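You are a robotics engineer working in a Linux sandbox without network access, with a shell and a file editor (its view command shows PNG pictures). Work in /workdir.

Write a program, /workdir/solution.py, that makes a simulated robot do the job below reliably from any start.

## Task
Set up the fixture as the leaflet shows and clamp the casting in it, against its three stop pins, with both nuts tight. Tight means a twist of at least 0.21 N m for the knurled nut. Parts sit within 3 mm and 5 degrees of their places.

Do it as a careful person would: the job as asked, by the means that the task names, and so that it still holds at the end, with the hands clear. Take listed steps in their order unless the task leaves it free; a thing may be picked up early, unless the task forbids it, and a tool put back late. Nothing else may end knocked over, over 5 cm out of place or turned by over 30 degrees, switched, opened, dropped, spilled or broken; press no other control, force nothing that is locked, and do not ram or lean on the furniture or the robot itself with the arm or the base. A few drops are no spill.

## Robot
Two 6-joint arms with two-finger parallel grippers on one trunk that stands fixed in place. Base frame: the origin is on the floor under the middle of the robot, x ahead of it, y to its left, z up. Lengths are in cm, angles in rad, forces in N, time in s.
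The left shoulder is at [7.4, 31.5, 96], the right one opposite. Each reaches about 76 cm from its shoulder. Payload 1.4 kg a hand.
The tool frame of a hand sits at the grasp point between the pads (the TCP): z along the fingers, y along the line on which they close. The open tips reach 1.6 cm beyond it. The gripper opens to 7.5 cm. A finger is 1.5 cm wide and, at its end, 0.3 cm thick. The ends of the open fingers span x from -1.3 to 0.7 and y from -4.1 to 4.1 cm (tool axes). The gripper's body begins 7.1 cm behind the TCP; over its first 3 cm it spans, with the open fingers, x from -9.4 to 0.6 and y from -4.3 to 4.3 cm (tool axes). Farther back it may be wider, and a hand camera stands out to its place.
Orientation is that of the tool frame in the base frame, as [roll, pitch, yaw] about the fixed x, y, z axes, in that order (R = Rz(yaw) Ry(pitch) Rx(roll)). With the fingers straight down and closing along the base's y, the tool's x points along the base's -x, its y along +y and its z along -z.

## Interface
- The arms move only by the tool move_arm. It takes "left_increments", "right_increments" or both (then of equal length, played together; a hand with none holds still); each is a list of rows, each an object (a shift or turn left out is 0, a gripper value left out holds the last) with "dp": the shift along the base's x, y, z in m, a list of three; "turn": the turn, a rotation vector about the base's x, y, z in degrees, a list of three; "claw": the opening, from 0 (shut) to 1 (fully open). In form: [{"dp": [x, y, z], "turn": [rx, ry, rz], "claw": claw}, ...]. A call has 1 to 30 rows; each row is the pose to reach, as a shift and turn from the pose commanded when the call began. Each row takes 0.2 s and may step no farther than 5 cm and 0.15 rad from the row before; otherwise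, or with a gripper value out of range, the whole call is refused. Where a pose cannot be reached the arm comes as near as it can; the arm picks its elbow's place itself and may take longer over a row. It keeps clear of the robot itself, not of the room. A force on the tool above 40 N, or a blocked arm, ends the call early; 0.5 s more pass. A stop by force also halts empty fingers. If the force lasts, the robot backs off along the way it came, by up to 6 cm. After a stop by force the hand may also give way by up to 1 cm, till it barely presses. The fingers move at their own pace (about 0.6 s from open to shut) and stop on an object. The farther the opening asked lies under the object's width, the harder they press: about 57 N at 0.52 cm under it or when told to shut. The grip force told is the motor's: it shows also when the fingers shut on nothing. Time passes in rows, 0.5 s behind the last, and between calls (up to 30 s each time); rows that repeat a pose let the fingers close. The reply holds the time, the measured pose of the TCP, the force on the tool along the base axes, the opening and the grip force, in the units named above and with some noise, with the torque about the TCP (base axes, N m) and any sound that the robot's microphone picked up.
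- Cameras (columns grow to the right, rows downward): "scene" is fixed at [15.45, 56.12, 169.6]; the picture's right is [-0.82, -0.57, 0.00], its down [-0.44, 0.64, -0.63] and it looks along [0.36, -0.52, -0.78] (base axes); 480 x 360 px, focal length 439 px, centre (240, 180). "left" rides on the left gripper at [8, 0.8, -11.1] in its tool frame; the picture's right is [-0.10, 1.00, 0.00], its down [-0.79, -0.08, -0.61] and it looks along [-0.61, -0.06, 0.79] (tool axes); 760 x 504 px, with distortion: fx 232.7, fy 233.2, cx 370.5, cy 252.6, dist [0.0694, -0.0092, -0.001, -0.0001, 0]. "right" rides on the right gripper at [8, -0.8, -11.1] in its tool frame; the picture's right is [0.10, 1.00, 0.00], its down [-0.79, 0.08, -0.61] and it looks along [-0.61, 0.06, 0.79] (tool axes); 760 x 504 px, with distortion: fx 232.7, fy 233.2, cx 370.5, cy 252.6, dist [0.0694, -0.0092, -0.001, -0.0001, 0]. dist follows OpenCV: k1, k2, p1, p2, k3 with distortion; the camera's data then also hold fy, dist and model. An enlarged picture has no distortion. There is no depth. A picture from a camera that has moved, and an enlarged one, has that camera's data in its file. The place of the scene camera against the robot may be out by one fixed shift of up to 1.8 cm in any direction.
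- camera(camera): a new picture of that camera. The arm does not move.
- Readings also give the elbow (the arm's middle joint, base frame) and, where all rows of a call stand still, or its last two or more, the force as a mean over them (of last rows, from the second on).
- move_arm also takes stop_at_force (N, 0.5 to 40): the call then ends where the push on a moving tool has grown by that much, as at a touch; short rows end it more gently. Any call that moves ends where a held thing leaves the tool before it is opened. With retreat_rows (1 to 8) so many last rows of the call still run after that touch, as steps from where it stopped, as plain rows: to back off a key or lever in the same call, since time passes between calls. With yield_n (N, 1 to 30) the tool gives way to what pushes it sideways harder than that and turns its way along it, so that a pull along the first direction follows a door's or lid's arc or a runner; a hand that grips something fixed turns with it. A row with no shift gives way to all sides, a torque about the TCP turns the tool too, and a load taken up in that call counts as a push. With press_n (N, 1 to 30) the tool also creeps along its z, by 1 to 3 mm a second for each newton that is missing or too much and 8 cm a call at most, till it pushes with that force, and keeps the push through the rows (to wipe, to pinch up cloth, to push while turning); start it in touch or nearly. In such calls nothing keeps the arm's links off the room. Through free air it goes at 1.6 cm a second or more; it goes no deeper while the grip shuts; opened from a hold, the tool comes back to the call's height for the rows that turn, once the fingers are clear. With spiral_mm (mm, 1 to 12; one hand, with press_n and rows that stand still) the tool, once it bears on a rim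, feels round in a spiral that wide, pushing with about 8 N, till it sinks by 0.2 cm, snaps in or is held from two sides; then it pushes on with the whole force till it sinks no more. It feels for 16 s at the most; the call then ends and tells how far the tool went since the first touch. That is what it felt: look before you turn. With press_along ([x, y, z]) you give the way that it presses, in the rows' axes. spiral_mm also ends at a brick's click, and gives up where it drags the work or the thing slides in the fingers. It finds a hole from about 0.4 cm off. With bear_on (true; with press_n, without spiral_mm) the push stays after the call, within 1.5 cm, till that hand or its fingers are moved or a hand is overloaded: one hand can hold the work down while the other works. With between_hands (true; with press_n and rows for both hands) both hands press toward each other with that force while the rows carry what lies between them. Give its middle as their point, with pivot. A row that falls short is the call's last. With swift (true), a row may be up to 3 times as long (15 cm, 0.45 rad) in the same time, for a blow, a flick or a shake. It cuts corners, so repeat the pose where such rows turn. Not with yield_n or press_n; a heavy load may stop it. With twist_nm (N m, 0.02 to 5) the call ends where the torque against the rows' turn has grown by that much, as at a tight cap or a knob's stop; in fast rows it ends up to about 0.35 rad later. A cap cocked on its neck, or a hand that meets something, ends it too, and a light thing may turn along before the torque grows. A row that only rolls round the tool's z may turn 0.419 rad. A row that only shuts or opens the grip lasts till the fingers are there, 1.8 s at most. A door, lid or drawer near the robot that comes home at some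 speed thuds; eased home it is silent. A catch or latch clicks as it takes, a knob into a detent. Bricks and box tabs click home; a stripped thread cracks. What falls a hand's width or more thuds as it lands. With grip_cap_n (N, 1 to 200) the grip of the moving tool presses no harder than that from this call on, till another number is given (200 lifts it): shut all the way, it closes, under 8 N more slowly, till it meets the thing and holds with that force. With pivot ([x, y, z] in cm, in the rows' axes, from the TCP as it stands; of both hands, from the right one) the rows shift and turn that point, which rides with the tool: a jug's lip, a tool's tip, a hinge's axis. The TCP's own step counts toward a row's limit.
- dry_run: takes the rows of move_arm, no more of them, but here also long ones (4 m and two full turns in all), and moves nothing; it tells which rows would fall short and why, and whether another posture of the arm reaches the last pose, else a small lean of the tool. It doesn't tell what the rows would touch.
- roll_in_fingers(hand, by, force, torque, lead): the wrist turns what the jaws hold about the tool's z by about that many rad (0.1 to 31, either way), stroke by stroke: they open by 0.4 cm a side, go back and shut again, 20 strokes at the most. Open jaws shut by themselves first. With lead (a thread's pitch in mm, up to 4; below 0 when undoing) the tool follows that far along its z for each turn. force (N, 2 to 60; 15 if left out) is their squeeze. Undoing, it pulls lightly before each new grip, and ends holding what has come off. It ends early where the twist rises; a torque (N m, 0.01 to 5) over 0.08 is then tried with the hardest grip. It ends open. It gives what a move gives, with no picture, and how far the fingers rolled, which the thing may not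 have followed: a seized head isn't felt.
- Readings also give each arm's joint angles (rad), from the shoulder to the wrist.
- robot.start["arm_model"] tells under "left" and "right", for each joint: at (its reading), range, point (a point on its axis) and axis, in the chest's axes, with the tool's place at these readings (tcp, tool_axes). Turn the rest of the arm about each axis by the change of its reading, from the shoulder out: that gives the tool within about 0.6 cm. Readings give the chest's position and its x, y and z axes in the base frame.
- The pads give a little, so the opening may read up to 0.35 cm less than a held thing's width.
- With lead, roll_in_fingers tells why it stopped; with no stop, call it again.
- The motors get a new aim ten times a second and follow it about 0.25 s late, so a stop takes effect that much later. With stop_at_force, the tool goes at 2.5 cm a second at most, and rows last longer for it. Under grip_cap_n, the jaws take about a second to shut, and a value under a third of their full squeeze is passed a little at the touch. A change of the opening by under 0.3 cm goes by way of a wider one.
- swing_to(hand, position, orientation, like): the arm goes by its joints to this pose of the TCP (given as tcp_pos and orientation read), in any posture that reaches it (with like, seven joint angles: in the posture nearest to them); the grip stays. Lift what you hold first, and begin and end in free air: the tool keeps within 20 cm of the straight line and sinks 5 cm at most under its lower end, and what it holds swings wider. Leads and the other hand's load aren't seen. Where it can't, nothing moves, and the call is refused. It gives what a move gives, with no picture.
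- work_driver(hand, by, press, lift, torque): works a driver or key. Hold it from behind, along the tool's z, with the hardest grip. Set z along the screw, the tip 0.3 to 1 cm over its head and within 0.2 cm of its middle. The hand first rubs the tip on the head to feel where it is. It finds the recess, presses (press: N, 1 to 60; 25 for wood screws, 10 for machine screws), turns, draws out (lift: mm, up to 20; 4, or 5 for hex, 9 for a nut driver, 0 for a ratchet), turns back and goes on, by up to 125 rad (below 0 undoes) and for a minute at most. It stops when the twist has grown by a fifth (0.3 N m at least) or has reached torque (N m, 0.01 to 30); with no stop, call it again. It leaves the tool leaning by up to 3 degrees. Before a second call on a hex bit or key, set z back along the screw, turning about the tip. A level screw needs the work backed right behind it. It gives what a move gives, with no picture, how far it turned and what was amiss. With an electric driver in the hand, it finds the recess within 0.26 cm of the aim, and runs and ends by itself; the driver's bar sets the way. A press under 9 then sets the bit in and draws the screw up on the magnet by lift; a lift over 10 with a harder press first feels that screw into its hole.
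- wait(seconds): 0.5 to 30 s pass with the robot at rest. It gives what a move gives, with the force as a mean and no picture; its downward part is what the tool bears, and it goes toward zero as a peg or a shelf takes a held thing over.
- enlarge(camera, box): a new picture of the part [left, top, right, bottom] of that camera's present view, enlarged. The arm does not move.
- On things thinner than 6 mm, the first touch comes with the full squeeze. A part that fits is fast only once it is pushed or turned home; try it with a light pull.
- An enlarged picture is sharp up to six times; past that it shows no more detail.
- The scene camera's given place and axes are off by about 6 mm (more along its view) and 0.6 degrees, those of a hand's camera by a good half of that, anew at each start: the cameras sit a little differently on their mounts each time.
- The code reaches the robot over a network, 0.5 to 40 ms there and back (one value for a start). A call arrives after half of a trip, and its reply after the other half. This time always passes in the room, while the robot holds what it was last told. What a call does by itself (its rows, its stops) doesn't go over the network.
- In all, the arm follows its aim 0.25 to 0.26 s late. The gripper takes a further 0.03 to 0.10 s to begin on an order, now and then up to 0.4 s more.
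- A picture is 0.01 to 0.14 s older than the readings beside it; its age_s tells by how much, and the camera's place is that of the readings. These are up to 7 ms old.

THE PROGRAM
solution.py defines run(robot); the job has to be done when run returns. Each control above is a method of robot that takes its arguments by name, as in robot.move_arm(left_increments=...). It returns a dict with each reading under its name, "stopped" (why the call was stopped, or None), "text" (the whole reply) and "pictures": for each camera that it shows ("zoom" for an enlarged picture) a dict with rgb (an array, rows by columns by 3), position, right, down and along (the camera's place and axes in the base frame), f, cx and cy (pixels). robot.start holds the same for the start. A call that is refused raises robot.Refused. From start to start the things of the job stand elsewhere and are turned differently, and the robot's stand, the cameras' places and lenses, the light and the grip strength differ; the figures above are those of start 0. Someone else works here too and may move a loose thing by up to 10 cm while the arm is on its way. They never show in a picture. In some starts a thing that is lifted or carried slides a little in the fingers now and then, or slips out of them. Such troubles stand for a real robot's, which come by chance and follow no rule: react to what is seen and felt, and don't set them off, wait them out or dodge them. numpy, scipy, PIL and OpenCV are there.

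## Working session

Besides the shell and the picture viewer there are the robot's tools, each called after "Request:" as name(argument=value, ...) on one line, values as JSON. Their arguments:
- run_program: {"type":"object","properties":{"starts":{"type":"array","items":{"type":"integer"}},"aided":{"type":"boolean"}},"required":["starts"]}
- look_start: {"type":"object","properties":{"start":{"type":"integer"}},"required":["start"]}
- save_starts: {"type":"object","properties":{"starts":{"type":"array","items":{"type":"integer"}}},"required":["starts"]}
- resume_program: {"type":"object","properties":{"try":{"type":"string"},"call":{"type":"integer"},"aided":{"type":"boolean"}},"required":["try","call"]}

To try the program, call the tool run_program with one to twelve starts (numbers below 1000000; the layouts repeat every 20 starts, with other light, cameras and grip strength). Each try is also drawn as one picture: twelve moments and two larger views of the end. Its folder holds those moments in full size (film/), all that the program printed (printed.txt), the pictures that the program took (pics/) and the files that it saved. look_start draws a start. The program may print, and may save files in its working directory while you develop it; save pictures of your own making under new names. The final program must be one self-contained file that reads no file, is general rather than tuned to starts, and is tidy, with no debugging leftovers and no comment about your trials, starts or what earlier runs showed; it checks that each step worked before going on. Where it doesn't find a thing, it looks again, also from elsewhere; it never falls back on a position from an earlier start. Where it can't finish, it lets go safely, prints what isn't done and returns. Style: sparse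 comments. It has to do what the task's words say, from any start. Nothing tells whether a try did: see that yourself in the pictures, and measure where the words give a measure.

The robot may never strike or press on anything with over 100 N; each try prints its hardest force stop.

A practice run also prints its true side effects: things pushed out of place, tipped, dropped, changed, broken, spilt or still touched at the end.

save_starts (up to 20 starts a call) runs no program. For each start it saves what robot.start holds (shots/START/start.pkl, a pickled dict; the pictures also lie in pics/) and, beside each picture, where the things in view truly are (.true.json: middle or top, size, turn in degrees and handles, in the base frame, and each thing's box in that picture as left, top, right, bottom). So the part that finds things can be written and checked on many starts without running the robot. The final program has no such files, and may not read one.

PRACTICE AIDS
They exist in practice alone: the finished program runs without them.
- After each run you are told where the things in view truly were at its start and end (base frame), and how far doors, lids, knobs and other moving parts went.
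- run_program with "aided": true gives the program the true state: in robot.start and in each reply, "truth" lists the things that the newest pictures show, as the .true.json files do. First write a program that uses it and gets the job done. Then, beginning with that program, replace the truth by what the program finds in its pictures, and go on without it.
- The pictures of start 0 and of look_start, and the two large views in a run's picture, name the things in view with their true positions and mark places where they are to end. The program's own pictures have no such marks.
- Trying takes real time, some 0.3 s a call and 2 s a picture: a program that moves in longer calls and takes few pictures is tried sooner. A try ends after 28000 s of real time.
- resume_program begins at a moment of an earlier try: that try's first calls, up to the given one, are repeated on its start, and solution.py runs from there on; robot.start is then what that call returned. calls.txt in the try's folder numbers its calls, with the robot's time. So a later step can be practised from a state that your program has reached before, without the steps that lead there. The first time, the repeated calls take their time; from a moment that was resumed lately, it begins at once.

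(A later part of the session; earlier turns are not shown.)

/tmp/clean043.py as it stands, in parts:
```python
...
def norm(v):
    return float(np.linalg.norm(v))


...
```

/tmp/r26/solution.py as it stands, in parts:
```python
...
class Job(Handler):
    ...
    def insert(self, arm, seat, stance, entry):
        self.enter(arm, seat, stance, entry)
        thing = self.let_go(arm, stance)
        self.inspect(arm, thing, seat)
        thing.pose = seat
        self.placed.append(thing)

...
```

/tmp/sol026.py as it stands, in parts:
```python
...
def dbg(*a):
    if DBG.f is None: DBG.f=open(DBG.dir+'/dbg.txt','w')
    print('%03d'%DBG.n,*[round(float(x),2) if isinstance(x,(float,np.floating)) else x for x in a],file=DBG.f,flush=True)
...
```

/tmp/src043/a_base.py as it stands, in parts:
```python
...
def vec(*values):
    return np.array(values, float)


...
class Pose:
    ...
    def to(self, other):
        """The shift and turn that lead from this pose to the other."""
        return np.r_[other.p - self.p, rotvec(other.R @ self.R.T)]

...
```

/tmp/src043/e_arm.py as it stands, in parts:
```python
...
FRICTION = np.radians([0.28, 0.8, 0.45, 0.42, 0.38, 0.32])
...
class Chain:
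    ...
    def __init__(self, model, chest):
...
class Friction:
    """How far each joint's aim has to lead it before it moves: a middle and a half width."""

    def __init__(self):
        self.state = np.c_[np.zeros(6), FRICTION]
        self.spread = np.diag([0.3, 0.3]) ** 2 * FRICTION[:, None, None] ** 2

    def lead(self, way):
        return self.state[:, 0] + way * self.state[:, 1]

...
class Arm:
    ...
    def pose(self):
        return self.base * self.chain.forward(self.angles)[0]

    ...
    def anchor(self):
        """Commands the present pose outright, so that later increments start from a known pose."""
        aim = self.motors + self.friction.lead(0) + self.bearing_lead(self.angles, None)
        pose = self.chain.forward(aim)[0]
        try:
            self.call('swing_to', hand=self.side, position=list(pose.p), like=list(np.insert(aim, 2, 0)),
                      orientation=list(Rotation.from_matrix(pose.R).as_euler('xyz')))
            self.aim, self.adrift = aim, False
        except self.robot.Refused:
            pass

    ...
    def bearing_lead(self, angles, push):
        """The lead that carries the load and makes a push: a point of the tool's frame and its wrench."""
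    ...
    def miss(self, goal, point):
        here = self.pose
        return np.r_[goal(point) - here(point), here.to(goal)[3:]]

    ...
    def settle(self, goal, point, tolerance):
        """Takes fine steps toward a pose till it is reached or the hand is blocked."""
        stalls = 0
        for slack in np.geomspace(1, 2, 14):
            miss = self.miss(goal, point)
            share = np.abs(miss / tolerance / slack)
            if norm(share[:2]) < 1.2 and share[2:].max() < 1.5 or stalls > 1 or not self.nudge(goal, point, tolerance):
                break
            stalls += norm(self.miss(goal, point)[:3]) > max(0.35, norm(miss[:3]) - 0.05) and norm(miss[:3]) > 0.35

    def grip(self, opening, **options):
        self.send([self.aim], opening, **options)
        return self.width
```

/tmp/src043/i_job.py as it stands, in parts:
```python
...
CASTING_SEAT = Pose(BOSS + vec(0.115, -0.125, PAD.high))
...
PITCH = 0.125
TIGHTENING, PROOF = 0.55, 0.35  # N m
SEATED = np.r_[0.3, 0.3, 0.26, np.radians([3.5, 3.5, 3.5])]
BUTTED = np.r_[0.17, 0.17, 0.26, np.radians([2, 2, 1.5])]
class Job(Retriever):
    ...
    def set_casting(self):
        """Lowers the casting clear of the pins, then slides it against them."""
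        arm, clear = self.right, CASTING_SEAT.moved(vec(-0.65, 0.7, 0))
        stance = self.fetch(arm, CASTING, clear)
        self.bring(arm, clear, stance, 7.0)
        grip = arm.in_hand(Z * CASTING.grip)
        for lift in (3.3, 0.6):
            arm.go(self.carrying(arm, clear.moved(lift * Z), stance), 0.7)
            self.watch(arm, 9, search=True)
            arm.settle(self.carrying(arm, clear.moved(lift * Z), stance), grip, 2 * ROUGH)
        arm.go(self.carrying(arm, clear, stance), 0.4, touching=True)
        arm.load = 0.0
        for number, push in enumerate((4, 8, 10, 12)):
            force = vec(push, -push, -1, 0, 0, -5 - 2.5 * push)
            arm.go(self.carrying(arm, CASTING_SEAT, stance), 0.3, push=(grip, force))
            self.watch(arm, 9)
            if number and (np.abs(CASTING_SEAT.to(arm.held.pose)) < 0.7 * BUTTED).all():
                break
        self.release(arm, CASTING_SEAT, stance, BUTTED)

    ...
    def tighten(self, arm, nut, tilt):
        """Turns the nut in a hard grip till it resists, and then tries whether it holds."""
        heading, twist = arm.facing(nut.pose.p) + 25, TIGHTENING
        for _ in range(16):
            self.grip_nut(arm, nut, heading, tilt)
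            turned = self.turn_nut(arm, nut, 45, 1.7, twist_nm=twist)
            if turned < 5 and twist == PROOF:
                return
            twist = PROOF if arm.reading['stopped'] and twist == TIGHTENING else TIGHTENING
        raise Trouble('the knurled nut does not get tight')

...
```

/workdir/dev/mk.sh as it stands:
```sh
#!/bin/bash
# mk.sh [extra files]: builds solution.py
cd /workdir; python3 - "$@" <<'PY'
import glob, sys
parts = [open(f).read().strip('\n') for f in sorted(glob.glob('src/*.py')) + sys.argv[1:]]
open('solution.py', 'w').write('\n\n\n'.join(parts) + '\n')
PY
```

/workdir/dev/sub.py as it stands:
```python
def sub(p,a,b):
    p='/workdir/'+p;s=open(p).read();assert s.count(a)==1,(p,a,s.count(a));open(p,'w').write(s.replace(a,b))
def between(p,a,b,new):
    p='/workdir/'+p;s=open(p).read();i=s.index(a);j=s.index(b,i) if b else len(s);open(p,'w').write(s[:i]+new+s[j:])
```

```bash
cd /workdir; python3 - <<'E'
import sys;sys.path.insert(0,'dev')
from sub import sub
sub('src/e_arm.py','''    def __init__(self):
        self.state = np.c_[np.zeros(6), FRICTION]
''','''    def __init__(self, widths=FRICTION):
        self.state = np.c_[np.zeros(6), widths]
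''')
sub('src/e_arm.py','''        """Commands the present pose outright, so that later increments start from a known pose."""
        aim = self.motors + self.friction.lead(0) + self.bearing_lead(self.angles, None)
''','''        """Commands the present pose outright, which ends any drift of the commands that was learnt as friction."""
        aim = self.motors + self.bearing_lead(self.angles, None)
''')
sub('src/e_arm.py','''            self.aim, self.adrift = aim, False
''','''            self.aim, self.adrift, self.friction = aim, False, Friction(self.friction.state[:, 1])
''')
sub('src/e_arm.py','''and norm(miss[:3]) > 0.35

''','''and norm(miss[:3]) > 0.35
        self.adrift |= stalls > 1 and norm(miss[:3]) > 0.6

''')
sub('src/i_job.py','''        for _ in range(16):
''','''        for _ in range(24):
''')
E
dev/mk.sh; python3 -c "import solution"; python3 -m pyflakes solution.py 2>/dev/null; awk 'length>120' solution.py; diff /tmp/clean043.py solution.py; cp solution.py /tmp/clean047.py; cp solution.py dev/clean047.py
```

```text
817,818c817,818
<     def __init__(self):
<         self.state = np.c_[np.zeros(6), FRICTION]
---
>     def __init__(self, widths=FRICTION):
>         self.state = np.c_[np.zeros(6), widths]
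945,946c945,946
<         """Commands the present pose outright, so that later increments start from a known pose."""
<         aim = self.motors + self.friction.lead(0) + self.bearing_lead(self.angles, None)
---
>         """Commands the present pose outright, which ends any drift of the commands that was learnt as friction."""
>         aim = self.motors + self.bearing_lead(self.angles, None)
951c951
<             self.aim, self.adrift = aim, False
---
>             self.aim, self.adrift, self.friction = aim, False, Friction(self.friction.state[:, 1])
1107a1108
>         self.adrift |= stalls > 1 and norm(miss[:3]) > 0.6
1368a1370
> ASIDE = 0.5
1493c1495
<         """Brings the held thing to a pose, by eye."""
---
>         """Brings the held thing to a pose, by eye. Tells whether it has got there."""
1500c1502,1503
<                 return
---
>                 break
>         return norm(arm.miss(goal, tip)[:2]) < ASIDE
1523,1524c1526
<         self.bring(arm, seat, stance, entry + 2.2)
<         bias = np.zeros(3)
---
>         bias, astray = np.zeros(3), True
1525a1528,1529
>             if astray:
>                 self.bring(arm, seat, stance, entry + 2.2)
1528c1532,1535
<             self.line_up(arm, aim.moved((entry + 0.3) * Z), stance)
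---
>             astray = not self.line_up(arm, aim.moved((entry + 0.3) * Z), stance)
>             if astray:
>                 arm.adrift = True
>                 continue
1533c1540,1541
<             if lift < min(entry - 0.45, 0.8):
---
>             astray = norm((arm.held.pose.p - seat.p)[:2]) > ASIDE
>             if not astray and lift < min(entry - 0.45, 0.8):
2136c2144
<         for _ in range(16):
---
>         for _ in range(24):
```

Request:
run_program(starts=[112,114,115,116])

```text
start 112: the program ran to its end; ended at 1340 s after 752 calls; force stops 0; side effects: none; picture: runs/047_start112/film.png
truly, at the start (base frame, cm): rest pad middle [53.3, 31.7, 76.0], turned -90.0 degrees; rest pad middle [53.3, 22.7, 76.0], turned -90.0 degrees; rest pad middle [58.7, 27.2, 76.0], turned -90.0 degrees; stop pin middle [58.7, 31.7, 77.3], turned -90.0 degrees; stop pin middle [58.8, 18.3, 77.3], turned -90.0 degrees; stop pin middle [53.3, 18.3, 77.3], turned -90.0 degrees; heel post middle [53.3, 27.2, 77.1], turned -90.0 degrees; heel post middle [58.7, 22.8, 77.1], turned -90.0 degrees; master casting middle [51.9, -24.6, 76.3], turned -95.0 degrees; strap clamp middle [55.6, -38.8, 76.2], turned -74.0 degrees; thick washer middle [53.4, 39.5, 76.1], turned -90.0 degrees; strap clamp middle [55.0, -43.9, 76.2], turned -92.0 degrees; thick washer middle [58.6, 39.5, 76.1], turned -90.0 degrees; knurled nut middle [39.1, 24.4, 74.9], turned -79.0 degrees; knurled nut middle [44.8, 24.3, 74.9], turned -68.0 degrees
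truly, at the end (base frame, cm): rest pad middle [52.0, -6.0, 76.0], turned -129.0 degrees; rest pad middle [55.9, 3.5, 76.0], turned -79.0 degrees; rest pad middle [48.1, 3.5, 76.0], turned -103.0 degrees; stop pin middle [50.0, -9.3, 77.3], turned -131.0 degrees; stop pin middle [57.9, 7.2, 77.3], turned -79.0 degrees; stop pin middle [57.8, -5.5, 77.3], turned -97.0 degrees; heel post middle [61.8, 3.5, 77.1], turned -97.0 degrees; heel post middle [42.2, 3.5, 77.1], turned -101.0 degrees; master casting middle [52.1, -0.1, 79.7], turned -90.0 degrees; strap clamp middle [59.0, 3.4, 79.6], turned -90.0 degrees; thick washer middle [58.9, 3.4, 80.5], turned -129.0 degrees; strap clamp middle [45.0, 3.5, 79.6], turned 90.0 degrees; thick washer middle [45.1, 3.5, 80.5], turned 180.0 degrees; knurled nut middle [58.9, 3.5, 81.7], turned -151.0 degrees; knurled nut middle [45.1, 3.5, 81.7], turned -143.0 degrees
The casting is clamped against its stop pins, and both nuts are tight.

start 114: the program ran to its end; ended at 1296 s after 717 calls; force stops 0; side effects: none; picture: runs/047_start114/film.png
truly, at the start (base frame, cm): rest pad middle [53.3, 31.7, 76.0], turned -90.0 degrees; rest pad middle [53.3, 22.7, 76.0], turned -90.0 degrees; rest pad middle [58.7, 27.2, 76.0], turned -90.0 degrees; stop pin middle [58.7, 31.7, 77.3], turned -90.0 degrees; stop pin middle [58.8, 18.3, 77.3], turned -90.0 degrees; stop pin middle [53.3, 18.3, 77.3], turned -90.0 degrees; heel post middle [53.3, 27.2, 77.1], turned -90.0 degrees; heel post middle [58.7, 22.8, 77.1], turned -90.0 degrees; master casting middle [58.4, -24.7, 76.3], turned -93.0 degrees; strap clamp middle [56.2, -36.7, 76.2], turned -88.0 degrees; thick washer middle [53.4,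 39.5, 76.1], turned -90.0 degrees; strap clamp middle [55.4, -43.4, 76.2], turned -82.0 degrees; thick washer middle [58.6, 39.5, 76.1], turned -90.0 degrees; knurled nut middle [46.7, 31.3, 74.9], turned -112.0 degrees; knurled nut middle [40.1, 19.5, 74.9], turned -82.0 degrees
truly, at the end (base frame, cm): rest pad middle [52.0, -6.0, 76.0], turned -129.0 degrees; rest pad middle [55.9, 3.5, 76.0], turned -79.0 degrees; rest pad middle [48.1, 3.5, 76.0], turned -105.0 degrees; stop pin middle [50.0, -9.3, 77.3], turned -138.0 degrees; stop pin middle [57.8, 7.2, 77.3], turned -82.0 degrees; stop pin middle [57.8, -5.5, 77.3], turned -95.0 degrees; heel post middle [61.8, 3.5, 77.1], turned -97.0 degrees; heel post middle [42.2, 3.5, 77.1], turned -88.0 degrees; master casting middle [52.1, -0.1, 79.7], turned -91.0 degrees; strap clamp middle [59.0, 3.4, 79.6], turned -90.0 degrees; thick washer middle [58.9, 3.5, 80.5], turned -128.0 degrees; strap clamp middle [45.0, 3.5, 79.6], turned 90.0 degrees; thick washer middle [45.1, 3.6, 80.5], turned 180.0 degrees; knurled nut middle [45.1, 3.5, 81.7], turned 165.0 degrees; knurled nut middle [58.9, 3.5, 81.7], turned -147.0 degrees
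casting: the casting has slipped in the fingers.
The casting is clamped against its stop pins, and both nuts are tight.

start 115: the program ran to its end; ended at 1212 s after 681 calls; force stops 0; side effects: none; picture: runs/047_start115/film.png
truly, at the start (base frame, cm): rest pad middle [53.3, 31.7, 76.0], turned -90.0 degrees; rest pad middle [53.3, 22.7, 76.0], turned -90.0 degrees; rest pad middle [58.7, 27.2, 76.0], turned -90.0 degrees; stop pin middle [58.7, 31.7, 77.3], turned -90.0 degrees; stop pin middle [58.8, 18.3, 77.3], turned -90.0 degrees; stop pin middle [53.3, 18.3, 77.3], turned -90.0 degrees; heel post middle [53.3, 27.2, 77.1], turned -90.0 degrees; heel post middle [58.7, 22.8, 77.1], turned -90.0 degrees; master casting middle [53.8, -24.9, 76.3], turned -90.0 degrees; strap clamp middle [55.7, -39.1, 76.2], turned -96.0 degrees; thick washer middle [53.4, 39.5, 76.1], turned -90.0 degrees; strap clamp middle [55.5, -44.0, 76.2], turned -89.0 degrees; thick washer middle [58.6, 39.5, 76.1], turned -90.0 degrees; knurled nut middle [43.0, 27.2, 74.9], turned -79.0 degrees; knurled nut middle [41.3, 18.9, 74.9], turned -58.0 degrees
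truly, at the end (base frame, cm): rest pad middle [52.0, -6.0, 76.0], turned -129.0 degrees; rest pad middle [55.9, 3.5, 76.0], turned -78.0 degrees; rest pad middle [48.1, 3.5, 76.0], turned -102.0 degrees; stop pin middle [50.0, -9.3, 77.3], turned -129.0 degrees; stop pin middle [57.9, 7.2, 77.3], turned -79.0 degrees; stop pin middle [57.8, -5.5, 77.3], turned -125.0 degrees; heel post middle [61.8, 3.5, 77.1], turned -97.0 degrees; heel post middle [42.2, 3.5, 77.1], turned -101.0 degrees; master casting middle [52.1, -0.1, 79.7], turned -90.0 degrees; strap clamp middle [59.0, 3.4, 79.6], turned -90.0 degrees; thick washer middle [58.9, 3.4, 80.5], turned -128.0 degrees; strap clamp middle [45.1, 3.6, 79.6], turned 90.0 degrees; thick washer middle [45.1, 3.5, 80.5], turned -178.0 degrees; knurled nut middle [45.1, 3.5, 81.7], turned -153.0 degrees; knurled nut middle [58.9, 3.5, 81.7], turned -117.0 degrees
The casting is clamped against its stop pins, and both nuts are tight.

start 116: the program ran to its end; ended at 1244 s after 682 calls; force stops 0; side effects: none; picture: runs/047_start116/film.png
truly, at the start (base frame, cm): rest pad middle [53.3, 31.7, 76.0], turned -90.0 degrees; rest pad middle [53.3, 22.7, 76.0], turned -90.0 degrees; rest pad middle [58.7, 27.2, 76.0], turned -90.0 degrees; stop pin middle [58.7, 31.7, 77.3], turned -90.0 degrees; stop pin middle [58.8, 18.3, 77.3], turned -90.0 degrees; stop pin middle [53.3, 18.3, 77.3], turned -90.0 degrees; heel post middle [53.3, 27.2, 77.1], turned -90.0 degrees; heel post middle [58.7, 22.8, 77.1], turned -90.0 degrees; master casting middle [45.0, -24.3, 76.3], turned -84.0 degrees; strap clamp middle [55.2, -37.1, 76.2], turned -92.0 degrees; thick washer middle [53.4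, 39.5, 76.1], turned -90.0 degrees; strap clamp middle [55.3, -44.0, 76.2], turned -95.0 degrees; thick washer middle [58.6, 39.5, 76.1], turned -90.0 degrees; knurled nut middle [41.7, 28.1, 74.9], turned -106.0 degrees; knurled nut middle [42.1, 17.5, 74.9], turned -112.0 degrees
truly, at the end (base frame, cm): rest pad middle [52.0, -6.0, 76.0], turned -130.0 degrees; rest pad middle [55.9, 3.5, 76.0], turned -79.0 degrees; rest pad middle [48.1, 3.5, 76.0], turned -101.0 degrees; stop pin middle [50.0, -9.3, 77.3], turned -133.0 degrees; stop pin middle [57.9, 7.2, 77.3], turned -121.0 degrees; stop pin middle [57.8, -5.5, 77.3], turned -125.0 degrees; heel post middle [61.8, 3.5, 77.1], turned -97.0 degrees; heel post middle [42.2, 3.5, 77.1], turned -100.0 degrees; master casting middle [52.1, -0.1, 79.7], turned -91.0 degrees; strap clamp middle [58.9, 3.5, 79.6], turned -90.0 degrees; thick washer middle [59.0, 3.5, 80.5], turned -128.0 degrees; strap clamp middle [45.1, 3.5, 79.6], turned 90.0 degrees; thick washer middle [45.1, 3.6, 80.5], turned -179.0 degrees; knurled nut middle [58.9, 3.5, 81.7], turned -180.0 degrees; knurled nut middle [45.1, 3.5, 81.7], turned -169.0 degrees
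The casting is clamped against its stop pins, and both nuts are tight.
```

View /workdir/runs/047_start114/film.png

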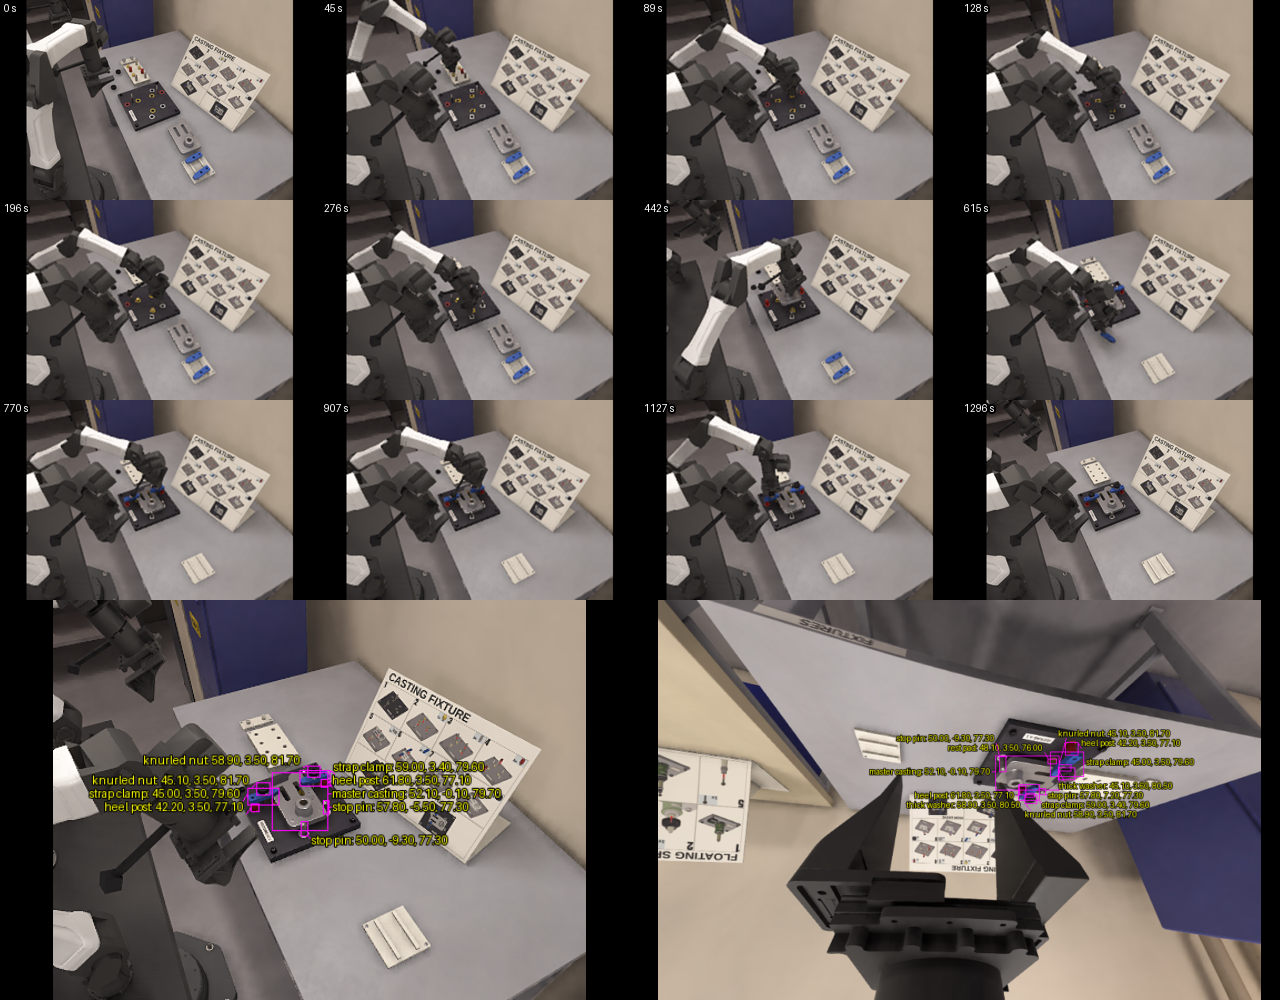

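```bash
cd /workdir; for r in 044_start110 044_start111; do grep -A75 "STEP casting" runs/$r/dbg.txt | grep -v learn | grep -E "held|INSPECT|go |grip" | sed -n 5,22p | cut -c1-150; echo; done; grep -h "INSPECT master" runs/03*/dbg.txt; sed -n 140,185p src/d_parts.py
```

```text
269  held True 0.91 0.90 0.92* [-0.03  0.01  0.07 -0.27 -0.00 -0.11] at [-0.48 -4.59  5.06] 0.26 0.08
271   go [ 0.15  0.03 -0.06  0.41 -0.39  0.18] F [-4.90 -3.70 -6.10]
272  held True 0.90* 0.88 0.89 [ 0.02 -0.00 -0.03  0.12  0.12  0.07] at [-0.75 -4.42  2.05] 0.59 -0.26
273   go [ 0.17  0.03 -0.20  0.19 -0.31 -0.02] F [ 1.60  1.00 -4.20]
274   go [-0.00  0.37  0.14  0.41 -0.26  0.60] F [-10.30   0.10   0.70]
275  held True 0.89* [-0.03  0.00  0.01 -0.04 -0.55 -0.02] at [ 0.09 -5.14  1.39] 0.33 -0.38
276   go [-0.09  0.28 -0.02  0.28  0.08  0.46] F [-10.70   3.50   0.60]
277  held True 0.89* [-0.01  0.00  0.00 -0.12 -0.27 -0.01] at [ 0.15 -5.16  1.40] 0.27 -0.14
279   grip 6.3 6.26 0.2 [ 0.03  0.01  0.08  0.01 -0.03 -0.01]
280   go [ 0.03 -0.04  0.06 -0.01 -0.12 -0.14] F [-0.30 -1.30 -1.80]
281 INSPECT casting 0.82* 0.81 0.31 [ 0.02 -0.04 -0.02  0.35 -0.25 -0.12]
293   grip 0 2.16 57.2 [ 0.04 -0.01 -0.03 -0.02 -0.08  0.00]
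294   go [ 0.07  0.00  0.31 -0.03 -0.23 -0.00] F [-5.50  0.30 -3.60]
297  held True 0.81 0.85* 0.55 0.87 0.87 [ 0.08 -0.01 -0.24  0.59  0.62  0.34] at [ -7.83 -17.84   1.14] 0.46 -50.68
298   go [-0.00 -0.01  0.11 -0.10 -0.17  0.01] F [-2.50 -1.40  1.50]
299   go [ 0.23  0.07  0.19  0.31 -0.63 -0.05] F [-0.70 -0.60  2.00]
301   grip 3.76 3.74 0.2 [-0.45 -0.21  0.02 -0.60  1.12  0.21]
302   go [ 0.06  0.02  0.05  0.04 -0.05  0.04] F [-0.20 -1.20 -1.60]

290  held True 0.90* 0.89 0.71 [-0.01  0.01  0.03 -0.14 -0.02 -0.06] at [-0.58 -4.85  4.91] 0.53 -0.26
292   go [ 0.12  0.24 -0.26  0.22 -0.29  0.18] F [ 1.40  0.20 -5.10]
293  held True 0.91* 0.90 0.91 [ 0.01  0.00  0.00 -0.03  0.08  0.00] at [-0.72 -4.58  2.26] 0.42 -0.04
295   go [ 0.08  0.12 -0.30  0.07 -0.29  0.12] F [ 0.40 -0.30 -3.60]
296   go [ 0.00  0.28  0.08  0.36  0.10  1.04] F [-9.30  2.10  1.40]
297  held True 0.92* [-0.01  0.00  0.01 -0.14 -0.07 -0.04] at [ 0.01 -5.13  1.43] 0.16 -0.83
298   go [-0.10  0.21 -0.06  0.42  0.04  0.86] F [-10.10   6.00   1.10]
299  held True 0.90* [-0.01  0.01  0.01 -0.18 -0.40 -0.00] at [ 0.08 -5.14  1.44] 0.24 -0.6
301   grip 6.3 6.29 0.1 [ 0.24  0.13  0.00  0.29 -0.56 -0.00]
302   go [-0.01 -0.03  0.51  0.10 -0.14 -0.05] F [ 1.50  0.50 -1.40]
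303 INSPECT casting 0.81* 0.66 0.26 [-0.04 -0.05  0.01  0.27 -0.29 -0.38]
314   grip 0 2.16 50.7 [-0.01  0.00  0.00  0.00 -0.03 -0.00]
315   go [ 0.15 -0.00  0.46 -0.00 -0.45  0.07] F [ 0.40  0.10 -3.50]
318  held True 0.82* 0.81 0.74 0.81 0.83 [-0.01  0.00 -0.03  0.23  0.25 -0.01] at [ -7.94 -17.49   1.03] 0.37 -49.84
319   go [-0.08 -0.05  0.10 -0.36  0.12  0.09] F [-0.30 -0.50 -0.80]
320   go [ 0.01  0.05  0.17  0.20  0.07 -0.08] F [-0.20  0.10  0.40]
322   grip 3.76 3.78 0.1 [ 0.01 -0.00  0.00 -0.01 -0.00  0.00]
323   go [-0.02 -0.01 -0.02  0.10 -0.27  0.00] F [-0.40 -0.50 -1.20]

BY_SPIGOT = (-0.85, 0.97)
PAD = Kind('rest pad', 3, peg((0.9, 0), (0.9, 1.38), (0, 1.38)), 'yellow', ring_of(0.4, 0.8),
           holds=[(0.7, 1.8), BY_SPIGOT], grip=0.45, rests=[0.0], steady=0, tumbles=(0, 90, 180))
PIN = Kind('stop pin', 3, peg((0.7, 0), (0.7, 3.54), (0.37, 4.0), (0, 4.0)), 'grey', ring_of(0.4, 2.0),
           holds=[(1.8, 1.4), (0.5, 1.4), (3.0, 1.4), BY_SPIGOT], grip=1.9, rests=[0.0], steady=0, tumbles=(0, 90))
POST = Kind('heel post', 2, peg((0.9, 0), (0.9, 2.97), (0.3, 2.97), (0.3, 3.46), (0.18, 3.6), (0, 3.6)),
            'red', ring_of(0.4, 1.5),
            holds=[(1.5, 1.8), (0.4, 1.8), (2.6, 1.8), BY_SPIGOT], grip=1.3, rests=[0.0], steady=0, tumbles=(0, 90))
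WASHER = Kind('washer', 2, [Lathe([(0.495, 0), (1.085, 0), (1.145, 0.06), (1.145, 0.54), (1.085, 0.6), (0.495, 0.6),
                                   (0.435, 0.54), (0.435, 0.06)])], 'grey', ring_of(0.8, 0.6),
              holds=[(0.3, 2.3)], grip=0.05, rests=[-0.2, BENCH + 0.8], steady=45, tumbles=(0, 35))
NUT = Kind('knurled nut', 2, [Lathe([(0.44, 0), (0.87, 0), (0.87, 0.6), (1.475, 0.6), (1.475, 1.78), (0.47, 1.78)])],
           'black', ring_of(0.9, 1.8),
           holds=[(1.2, 3.0)], grip=0.65, rests=[BENCH], steady=15, tumbles=(0, 45, 90, 180))
STRAP = Kind('strap', 2, [Prism([(3.85, -1.1), (3.85, 1.1), (-2.25, 1.1), (-3.85, 0.6), (-3.85, -0.6), (-2.25, -1.1)],
                                0, 1.2, [circle(0, 0, 0.5), circle(2.85, 0, 0.42)])], 'blue', ring_of(0.8, 1.2),
             holds=[(0.6, 2.2)], grip=0.35, rests=[-0.4], steady=45, tumbles=(0, 90),
             turns=range(-24, 25, 8), slants=(range(0, 360, 12), (-25, 0, 25), range(-28, 29, 14)), weight=1.2)
CASTING = Kind('casting', 1, [
    Prism(rounded([(-4.96, -8.48, 1.4), (4.96, -8.48, 1.35), (4.96, 8.4, 1.2), (1.81, 8.4, 0.88), (0.78, 6.56, 0),
                   (-4.96, 6.0, 0.5)]) - BOSS[:2], 0, 1.53, [slot(2.0), slot(-2.0)]),
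    Lathe([(0.9, 1.53), (2.25, 1.53), (1.97, 4.52), (0.91, 4.52)])], 'grey', ring_of(3.0, 1.6),
    holds=[(3.1, 4.3)], grip=2.4, rests=[BENCH], steady=0, tumbles=(0,), turns=range(-20, 21, 5),
    slants=(range(-16, 17, 8), range(-24, 37, 12), range(-24, 25, 12)), weight=6.7, balance=(0.15, 3.6, 1.1))
SUPPLY = {'left': [PAD, PIN, POST, WASHER, NUT], 'right': [CASTING, STRAP]}


class Thing(Body):
    def __init__(self, kind, pose):
        super().__init__(kind.solids, pose)
        self.kind = kind

    @property
    def middle(self):
        return self.corners().mean(0)

    @property
    def heights(self):
        return self.pose(self.kind.skin)[:, 2]

    @property
    def cover(self):
        """What hides an upright part's spigot, if it has one."""
        return [box_under(self.pose.p[2] - 0.2)] if self.pose.lean < 10 else []

    def overlaps(self, other, view):
```

```bash
cd /workdir; cat dev/nutfit.py; ls runs/047_start116/pics | grep -v json | awk 'NR>85' | tr '\n' ' '
```

```text
import sys,json,types,numpy as np,cv2
sys.path.insert(0,'/workdir');sys.path.insert(0,'/tmp')
import importlib.util
sp=importlib.util.spec_from_file_location('S','/tmp/clean043.py');S=importlib.util.module_from_spec(sp);sp.loader.exec_module(S)
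globals().update(vars(S))
from PIL import Image
np.set_printoptions(precision=2,suppress=True,linewidth=200,floatmode='fixed',sign=' ')
def load(d,n):
    j=json.load(open(f'{d}/pics/{n:03d}_zoom.json'));j['rgb']=np.array(Image.open(f'{d}/pics/{n:03d}_zoom.png').convert('RGB'))
    cam=Pose(vec(*j['position'])-vec(52,0,76),frame(j['right'],j['down'],j['along']))
    return View(j,cam)
MOUNT=Pose((8,.8,-11.1),frame([-.1,1,0],[-.79,-.08,-.61],[-.61,-.06,.79]))
def bodies(near_nut=False):
    b=[Thing(k,Pose((x,y,0))) for k in (PAD,PIN,POST) for x,y in HOLES[k.name]]+[Thing(CASTING,CASTING_SEAT)]
    b+=[Thing(STRAP,Pose((x,y,STRAP_HEIGHT),yawed(0 if x>0 else 180))) for x,y in STUDS]+[Thing(WASHER,Pose((x,y,WASHER_HEIGHT))) for x,y in STUDS]
    return b+[Body(STUD,Pose((x,y,0))) for x,y in STUDS]+[Body(BOLT,Pose((x,y,0))) for x,y in BOLTS]
def locate(view,opening,guess=None,stud=None):
    cam0=view.pose;B=bodies()
    if stud is not None and opening<3.5: B=B+[Thing(NUT,Pose(stud+6*Z))]
    best=None
    starts=[guess] if guess is not None else []
    plate=spot_plate(view,ORIGIN,6,range(-9,10,3))[1];rings,pixels=spot_rings(view,plate)
    starts.append(plate.inverse()*cam0)
    for cam in starts:
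        for it in range(2):
            root=np.diag([.5]*3+[.03]*3)
            screens=B+[Body(hand_solids(opening)[:6],cam*MOUNT.inverse())]
            def model(values,frozen):
                pose=cam.moved(*np.split(root@values,2))
                if not frozen:
                    p,t=PLATE.edges(pose.p,.2,screens,.15);cur=[(p[p[:,2]==0],t[p[:,2]==0])]
                    for body in B:
                        if getattr(body,'kind',None) in (PIN,POST,CASTING) or body.solids is STUD:
                            p,t=body.edges(pose.p,.2,[s for s in screens if s is not body],.1);cur.append((body.pose(p[p[:,2]>.1]),t[p[:,2]>.1]@body.pose.R.T))
                    frozen=joined(cur)
                return *frozen,pose,frozen
            fit=fit_edges(view,model,np.ones(6),reaches(25 if it==0 else 6),painted=True)
            cam=cam.moved(*np.split(root@fit.values,2))
        if best is None or fit.support>best[0]: best=fit.support,cam
    view.pose=best[1];return best[0],B
def draw(view,pts,col):
    if getattr(view,'im',None) is None: view.im=cv2.resize(view.rgb,None,fx=2,fy=2,interpolation=cv2.INTER_CUBIC)
    for p in view.project(pts): cv2.circle(view.im,(int(round((p[0]+.25)*16)),int(round((p[1]+.25)*16))),7,col,-1,cv2.LINE_AA,3)
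if __name__=='S' or True:
  if len(sys.argv)>2:
    d=sys.argv[1];stud=vec(*STUDS[int(sys.argv[2])],0);corr=None;ims=[]
    for n in map(int,sys.argv[3:]):
        view=load(d,n);read=view.pose
        s,B=locate(view,3.0,corr*read if corr else None,stud);corr=view.pose*read.inverse()
        tool=view.pose*MOUNT.inverse();pinch=tool(PINCH);ray=unit(pinch-view.pose.p)
        hand=Body(hand_solids(2.9)[:6],tool);out=[]
        for dep in np.arange(-1,1.1,.5):
          for dx,dy in itertools.product((-1.5,-1,-.5,0,.5),(-.3,0,.3)):
            f=fit_body(view,Body(NUT.solids,Pose(pinch-.65*Z+dep*ray+dx*unit(np.cross(tool.R[:,1],ray))+dy*tool.R[:,1])),pinch,np.eye(3)*.4,np.diag([.06,.06,1e-4]),[hand],.3)
            out.append((f.support,f.pose))
        out.sort(key=lambda e:-e[0])
        print(n,'plate %.2f'%s,'read',read.p,'cam',view.pose.p,'pinch',pinch-stud,'ray',ray)
        for sup,p in out[:4]: print('     %.2f'%sup,p.p-stud,(p.R[:,2][:2]*57.3))
        b=Body(NUT.solids,out[0][1]);draw(view,b.pose(b.edges(view.pose.p,.1,[hand])[0]),(255,0,255))
        for x in B[-6:-4]: draw(view,x.pose(x.edges(view.pose.p,.1)[0]),(0,255,0))
        c=(view.project(stud+6.5*Z)*2).astype(int);im=view.im[max(c[1]-200,0):c[1]+200,c[0]-200:c[0]+200]
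        ims.append((255*(im/255.)**.55).astype(np.uint8))
    Image.fromarray(np.hstack([cv2.resize(i,(400,400)) for i in ims])).save('/tmp/m.png')
316_zoom.png 317_zoom.png 319_zoom.png 321_zoom.png 326_zoom.png 329_zoom.png 335_zoom.png 339_zoom.png 341_zoom.png 342_zoom.png 343_zoom.png 346_zoom.png 348_zoom.png 353_zoom.png 355_zoom.png 358_zoom.png 363_zoom.png 366_zoom.png 370_zoom.png 372_zoom.png 373_zoom.png 374_zoom.png 377_zoom.png 379_zoom.png 390_zoom.png 391_zoom.png 401_zoom.png 403_zoom.png 409_zoom.png 411_zoom.png 414_zoom.png 424_zoom.png 428_zoom.png 431_zoom.png 432_zoom.png 433_zoom.png 436_zoom.png 439_zoom.png 444_zoom.png 445_zoom.png 455_zoom.png 457_zoom.png 463_zoom.png 465_zoom.png 473_zoom.png 477_zoom.png 480_zoom.png 481_zoom.png 482_zoom.png 484_zoom.png 486_zoom.png 493_zoom.png 495_zoom.png 497_zoom.png 502_zoom.png 506_zoom.png 509_zoom.png 510_zoom.png 511_zoom.png 513_zoom.png 515_zoom.png 521_zoom.png 523_zoom.png 534_zoom.png 539_zoom.png 541_zoom.png 542_zoom.png 543_zoom.png 545_zoom.png 547_zoom.png 554_zoom.png 556_zoom.png 562_zoom.png 569_zoom.png 571_zoom.png 584_zoom.png 597_zoom.png 610_zoom.png 623_zoom.png 648_zoom.png 654_zoom.png 655_zoom.png 656_zoom.png 658_zoom.png 660_zoom.png 665_zoom.png 667_zoom.png 677_zoom.png 679_zoom.png 693_zoom.png 706_zoom.png 719_zoom.png 734_zoom.png 
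```

```bash
cd /workdir; grep -n "^BOSS\|^HOLES\|^STUDS" -A2 src/d_parts.py; python3 - <<'E'
import glob,re,numpy as np
np.set_printoptions(precision=2,suppress=True,linewidth=200,sign=' ',floatmode='fixed')
for f in sorted(glob.glob('runs/02[0-9]*/dbg.txt')+glob.glob('runs/03[0-9]*/dbg.txt')+glob.glob('runs/04*/dbg.txt')):
    for l in open(f):
        m=re.search(r'INSPECT casting.*\[([^\]]*)\]',l)
        if m:
            v=np.array(m[1].split(),float);a=np.radians(v[5])
            print(f[5:17],v,'gaps near/far/end',np.array([-(v[0]+0.4*a),-(v[0]-12.3*a),v[1]-2.1*a]))
E
```

```text
5:HOLES = {'rest pad': [(3.9, 3.5), (0.0, -6.0), (-3.9, 3.5)],
6-         'stop pin': [(5.785, -5.5), (5.785, 7.2), (-2.0, -9.28)],
7-         'heel post': [(9.8, 3.5), (-9.8, 3.5)]}
--
12:STUDS = [(6.9, 3.5), (-6.9, 3.5)]
13-STUD_TOP = 6.35
14-STUD_RIM = 6.2
--
139:BOSS = vec(0, -4.95, 0)
140-BY_SPIGOT = (-0.85, 0.97)
141-PAD = Kind('rest pad', 3, peg((0.9, 0), (0.9, 1.38), (0, 1.38)), 'yellow', ring_of(0.4, 0.8),
022_start4/d [ 0.00 -0.04 -0.07  0.17 -0.15 -0.48] gaps near/far/end [ 0.00 -0.10 -0.02]
022_start6/d [-0.13  0.11  0.05  0.89  0.09  0.51] gaps near/far/end [ 0.13  0.24  0.09]
026_start5/d [ 0.00 -0.05 -0.09  0.39 -0.32 -0.40] gaps near/far/end [ 0.00 -0.09 -0.04]
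027_start9/d [-0.03 -0.05 -0.07  0.19 -0.13 -0.66] gaps near/far/end [ 0.03 -0.11 -0.03]
028_start12/ [ 0.11 -0.04 -0.09  0.28 -0.24  0.05] gaps near/far/end [-0.11 -0.10 -0.04]
030_start2/d [ 0.06 -0.04 -0.05  0.16 -0.22 -0.22] gaps near/far/end [-0.06 -0.11 -0.03]
030_start3/d [ 0.06 -0.06 -0.09  0.28 -0.15 -0.33] gaps near/far/end [-0.06 -0.13 -0.05]
031_start3/d [ 0.05 -0.04  0.01  0.26 -0.22 -0.08] gaps near/far/end [-0.05 -0.07 -0.04]
034_start11/ [ 0.08 -0.07  0.03  0.23 -0.30  0.04] gaps near/far/end [-0.08 -0.07 -0.07]
035_start100 [ 0.05 -0.05 -0.02  0.35 -0.27 -0.10] gaps near/far/end [-0.05 -0.07 -0.05]
035_start105 [-0.10 -0.04  0.09  0.13 -0.38 -0.17] gaps near/far/end [ 0.10  0.06 -0.03]
035_start109 [-0.33  0.33  0.10  1.09  0.32  0.34] gaps near/far/end [ 0.33  0.40  0.32]
035_start109 [-0.00 -0.05  0.00  0.19 -0.26 -0.34] gaps near/far/end [ 0.00 -0.07 -0.04]
035_start113 [ 0.04 -0.07  0.01  0.29 -0.26 -0.01] gaps near/far/end [-0.04 -0.04 -0.07]
039_start7/d [ 0.06 -0.04 -0.01  0.29 -0.28 -0.06] gaps near/far/end [-0.06 -0.07 -0.04]
039_start8/d [ 0.04 -0.05  0.01  0.26 -0.28 -0.11] gaps near/far/end [-0.04 -0.06 -0.05]
044_start110 [ 0.02 -0.04 -0.02  0.35 -0.25 -0.12] gaps near/far/end [-0.02 -0.05 -0.04]
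044_start111 [-0.04 -0.05  0.01  0.27 -0.29 -0.38] gaps near/far/end [ 0.04 -0.04 -0.04]
```

```bash
cd /workdir; for r in 035_start109 035_start105; do grep -B14 -A5 "INSPECT casting" runs/$r/dbg.txt | cut -c1-150; echo ======; done; grep -n "" runs/047_start116/calls.txt | sed -n 285,345p | awk '{split($1,a,":"); printf "%s:%s:%s  ", a[1],$2,substr($4,1,1)} END{print ""}'
```

```text
292   go [ 0.14  0.12 -0.21  0.31 -0.32  0.26] F [ 0.60  0.00 -3.40]
293  reg r True 0.80/279 [ 0.01  0.03  0.07  0.10  0.05 -0.02]
293  held True 0.89 0.89* 0.89 [ 0.02 -0.00 -0.04  0.11  0.08  0.05] at [-0.72 -4.48  2.28] 0.53 -0.36
294   nudge [ 0.17  0.10 -0.30] -> [ 0.19  0.09  0.20] [ 0.40 -0.70  0.30]
295   go [-0.06 -0.03 -0.12  0.04  0.05  0.06] F [ 5.90  3.70 -6.40]
296   go [-0.08  0.34  0.05  1.11  0.39  0.91] F [-9.10  1.10  0.10]
297  reg r True 0.32/108 0.73/263 [-0.14  0.28  0.13  0.51  0.16  0.08]
297  held True 0.90* [ 0.01  0.05  0.06 -1.04  0.35 -0.05] at [ 0.09 -5.14  1.40] 0.38 -0.41
298   go [-0.23  0.25 -0.01  0.05  0.18  0.58] F [-14.60   1.60   1.00]
299  reg r True 0.27/91 0.77/266 [-0.17  0.15  0.02  0.32  0.34  0.22]
299  held True 0.90* [ 0.02  0.01  0.00 -0.27  0.37 -0.02] at [ 0.15 -5.15  1.41] 0.73 -0.24
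301   grip 6.3 6.25 0.0 [ 0.02  0.05  0.01  0.11  0.02  0.04]
302   go [ 0.04  0.03 -0.10 -0.07 -0.03 -0.10] F [ 3.40  2.80 -0.80]
303  reg r False 0.39/167 0.36/159 0.36/159 0.50/220 0.50/220 [ 0.00  0.00  0.00  0.00  0.00  0.00]
303 INSPECT casting 0.81* 0.35 0.28 [-0.33  0.33  0.10  1.09  0.32  0.34]
304   travel r [-0.07  0.06  0.08  0.14 -0.15  0.01] elb 0.79 fr [ 0.01  0.12  0.17 -0.53 -0.01 -0.10] [ 0.22  0.62  0.51  0.55  0.35  0.30]
305  reg r False 0.40/189 0.41/195 0.41/195 0.43/215 0.43/215 [ 0.00  0.00  0.00  0.00  0.00  0.00]
305 INSPECT casting 0.36 0.33 0.30 None
306   travel r [-0.20 -0.11  0.28  0.06  0.36  0.04] elb 0.8 fr [-0.02 -0.01  0.18 -0.47 -0.06 -0.11] [ 0.24  0.71  0.51  0.52  0.38  0.31]
307  reg r True 0.73/555 [ 0.38 -0.43 -0.14 -0.77 -0.67 -0.56]
307 INSPECT casting 0.76 0.82* 0.43 [-0.00 -0.05  0.00  0.19 -0.26 -0.34]
307 STEP far strap 507.6 765.3
308   travel r [-0.19 -0.03 -0.01 -0.25  1.09 -0.37] elb 2.04 fr [ 0.03  0.20  0.10 -0.47  0.05 -0.02] [ 0.21  0.63  0.47  0.52  0.43  0.35]
311 PLAN strap [  4.91 -39.72  -0.42] [ 6.90  3.50  2.97] h0 t44 o3.4 m-68.33 h0 t44 o3.4 m0.29 2.05
311 PLAN strap [  4.91 -39.72  -0.42] [-9.00 -6.00  0.00] h0 t17 o3.4 m0.48 h-50 t17 o4.2 m0.48 1.47
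313   travel r [-0.08  0.07 -0.01 -0.02  0.62 -0.15] elb 0.91 fr [ 0.03  0.43 -0.05 -0.32  0.12  0.06] [ 0.21  0.74  0.41  0.46  0.39  0.31]
======
339   go [ 0.25  0.10  0.06  0.19 -0.59  0.03] F [-3.20 -1.70 -5.40]
340  reg r True 0.81/313 [-0.01 -0.05 -0.02  0.03  0.09  0.06]
340  held True 0.81* 0.80 0.62 0.82 0.82 [ 0.00  0.00 -0.00 -0.06 -0.02 -0.02] at [-0.85 -4.53  1.90] 0.67 0.07
341   nudge [ 0.28  0.15  0.08] -> [ 0.18  0.12  0.04] [ 0.10 -0.40 -0.40]
342   go [ 0.20  0.10 -0.02 -0.03 -0.28  0.21] F [-6.00 -5.00 -4.90]
343   go [ 0.09  0.44  0.13  0.59 -0.34  1.19] F [-10.30  -0.60   1.40]
344  reg r True 0.22/81 0.73/295 [-0.05  0.34  0.18  0.63 -0.02  0.17]
344  held True 0.78* [-0.02  0.01  0.01 -0.22 -0.57  0.00] at [-0.02 -5.17  1.43] 0.35 -0.95
345   go [-0.06  0.30 -0.04  0.21  0.13  0.83] F [-13.20   3.60   0.30]
346  reg r True 0.24/84 0.73/276 [-0.12  0.19  0.01  0.24  0.18  0.21]
346  held True 0.80* [-0.01  0.01  0.01 -0.12 -0.41  0.02] at [ 0.06 -5.18  1.43] 0.39 -0.59
348   grip 6.3 6.29 0.0 [ 0.00  0.04  0.05  0.11 -0.03  0.15]
349   go [ 0.25  0.01  0.76  0.36 -0.66 -0.12] F [-0.50 -0.20 -1.20]
350  reg r True 0.60/246 [ 0.04 -0.25 -0.08 -0.81 -0.20 -0.26]
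350 INSPECT casting 0.76* 0.62 0.29 [-0.10 -0.04  0.09  0.13 -0.38 -0.17]
350 STEP far strap 544.3 824.74
351   travel r [-0.11 -0.10 -0.13 -0.27  0.45  0.26] elb 2.04 fr [-0.06  0.23 -0.07 -0.15 -0.07  0.02] [ 0.34  0.78  0.64  0.57  0.41  0.38]
354 PLAN strap [  3.59 -38.29  -0.42] [ 6.90  3.50  2.97] h4 t44 o3.4 m-56.25 h0 t44 o3.4 m0.29 2.08
354 PLAN strap [  3.59 -38.29  -0.42] [-9.00 -6.00  0.00] h4 t14 o4.2 m0.76 h-50 t14 o3.4 m0.55 1.28
356   travel r [-0.07  0.10  0.33 -0.30  0.22 -0.00] elb 1.01 fr [ 0.01  0.11 -0.11 -0.04  0.05  0.08] [ 0.31  0.72  0.62  0.53  0.37  0.36]
======
285:373.1:e  286:374.2:m  287:375.5:m  288:377.1:m  289:381.2:m  290:381.3:e  291:383.0:m  292:383.1:e  293:384.8:m  294:385.8:m  295:387.9:m  296:389.0:m  297:390.0:m  298:390.0:e  299:391.3:m  300:392.4:m  301:394.2:m  302:394.2:e  303:399.4:m  304:399.5:e  305:399.5:e  306:399.6:e  307:404.7:m  308:404.7:e  309:406.7:m  310:406.8:e  311:407.8:m  312:408.9:m  313:410.5:m  314:414.7:m  315:414.7:e  316:417.2:m  317:417.3:e  318:418.5:m  319:420.1:m  320:420.1:e  321:421.3:m  322:422.3:m  323:423.4:m  324:425.0:m  325:425.1:e  326:426.4:m  327:426.4:e  328:428.0:m  329:429.5:m  330:431.3:m  331:431.3:e  332:438.3:m  333:438.4:e  334:438.4:e  335:438.4:e  336:445.8:m  337:446.6:m  338:446.6:e  339:448.3:m  340:448.4:e  341:449.4:m  342:450.3:m  343:451.3:m  344:452.2:m  345:453.2:m  
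```

```bash
cd /workdir; python3 - <<'E'
import sys;sys.path.insert(0,'dev')
from sub import sub
sub('src/i_job.py','''        for number, push in enumerate((4, 8, 10, 12)):
            force = vec(push, -push, -1, 0, 0, -5 - 2.5 * push)
''','''        for across, along in PUSHES:
            before, force = arm.held.pose, vec(across, -along, -1, 0, 0, -5 - 2.5 * along)
''')
sub('src/i_job.py','''            if number and (np.abs(CASTING_SEAT.to(arm.held.pose)) < 0.7 * BUTTED).all():
''','''            moved = norm(before.to(arm.held.pose)[:2])
            if moved < 0.03 and (np.abs(CASTING_SEAT.to(arm.held.pose)) < 0.8 * BUTTED).all():
''')
sub('src/i_job.py','''TIGHTENING, PROOF''','''PUSHES = [(4, 4), (8, 6), (10, 6), (12, 8), (12, 12)]  # N
TIGHTENING, PROOF''')
sub('src/i_job.py','then slides it against them."""','then slides it against them till it moves no more."""')
E
cat > dev/x21.py <<'E'
_steps=Job.steps
Job.steps=lambda c:[s for s in _steps(c) if not any(w in s[0] for w in ('strap','washer','nut'))]
E
dev/mk.sh dev/h.py dev/x21.py; python3 -c "import solution"
```

```text
(no output)
```

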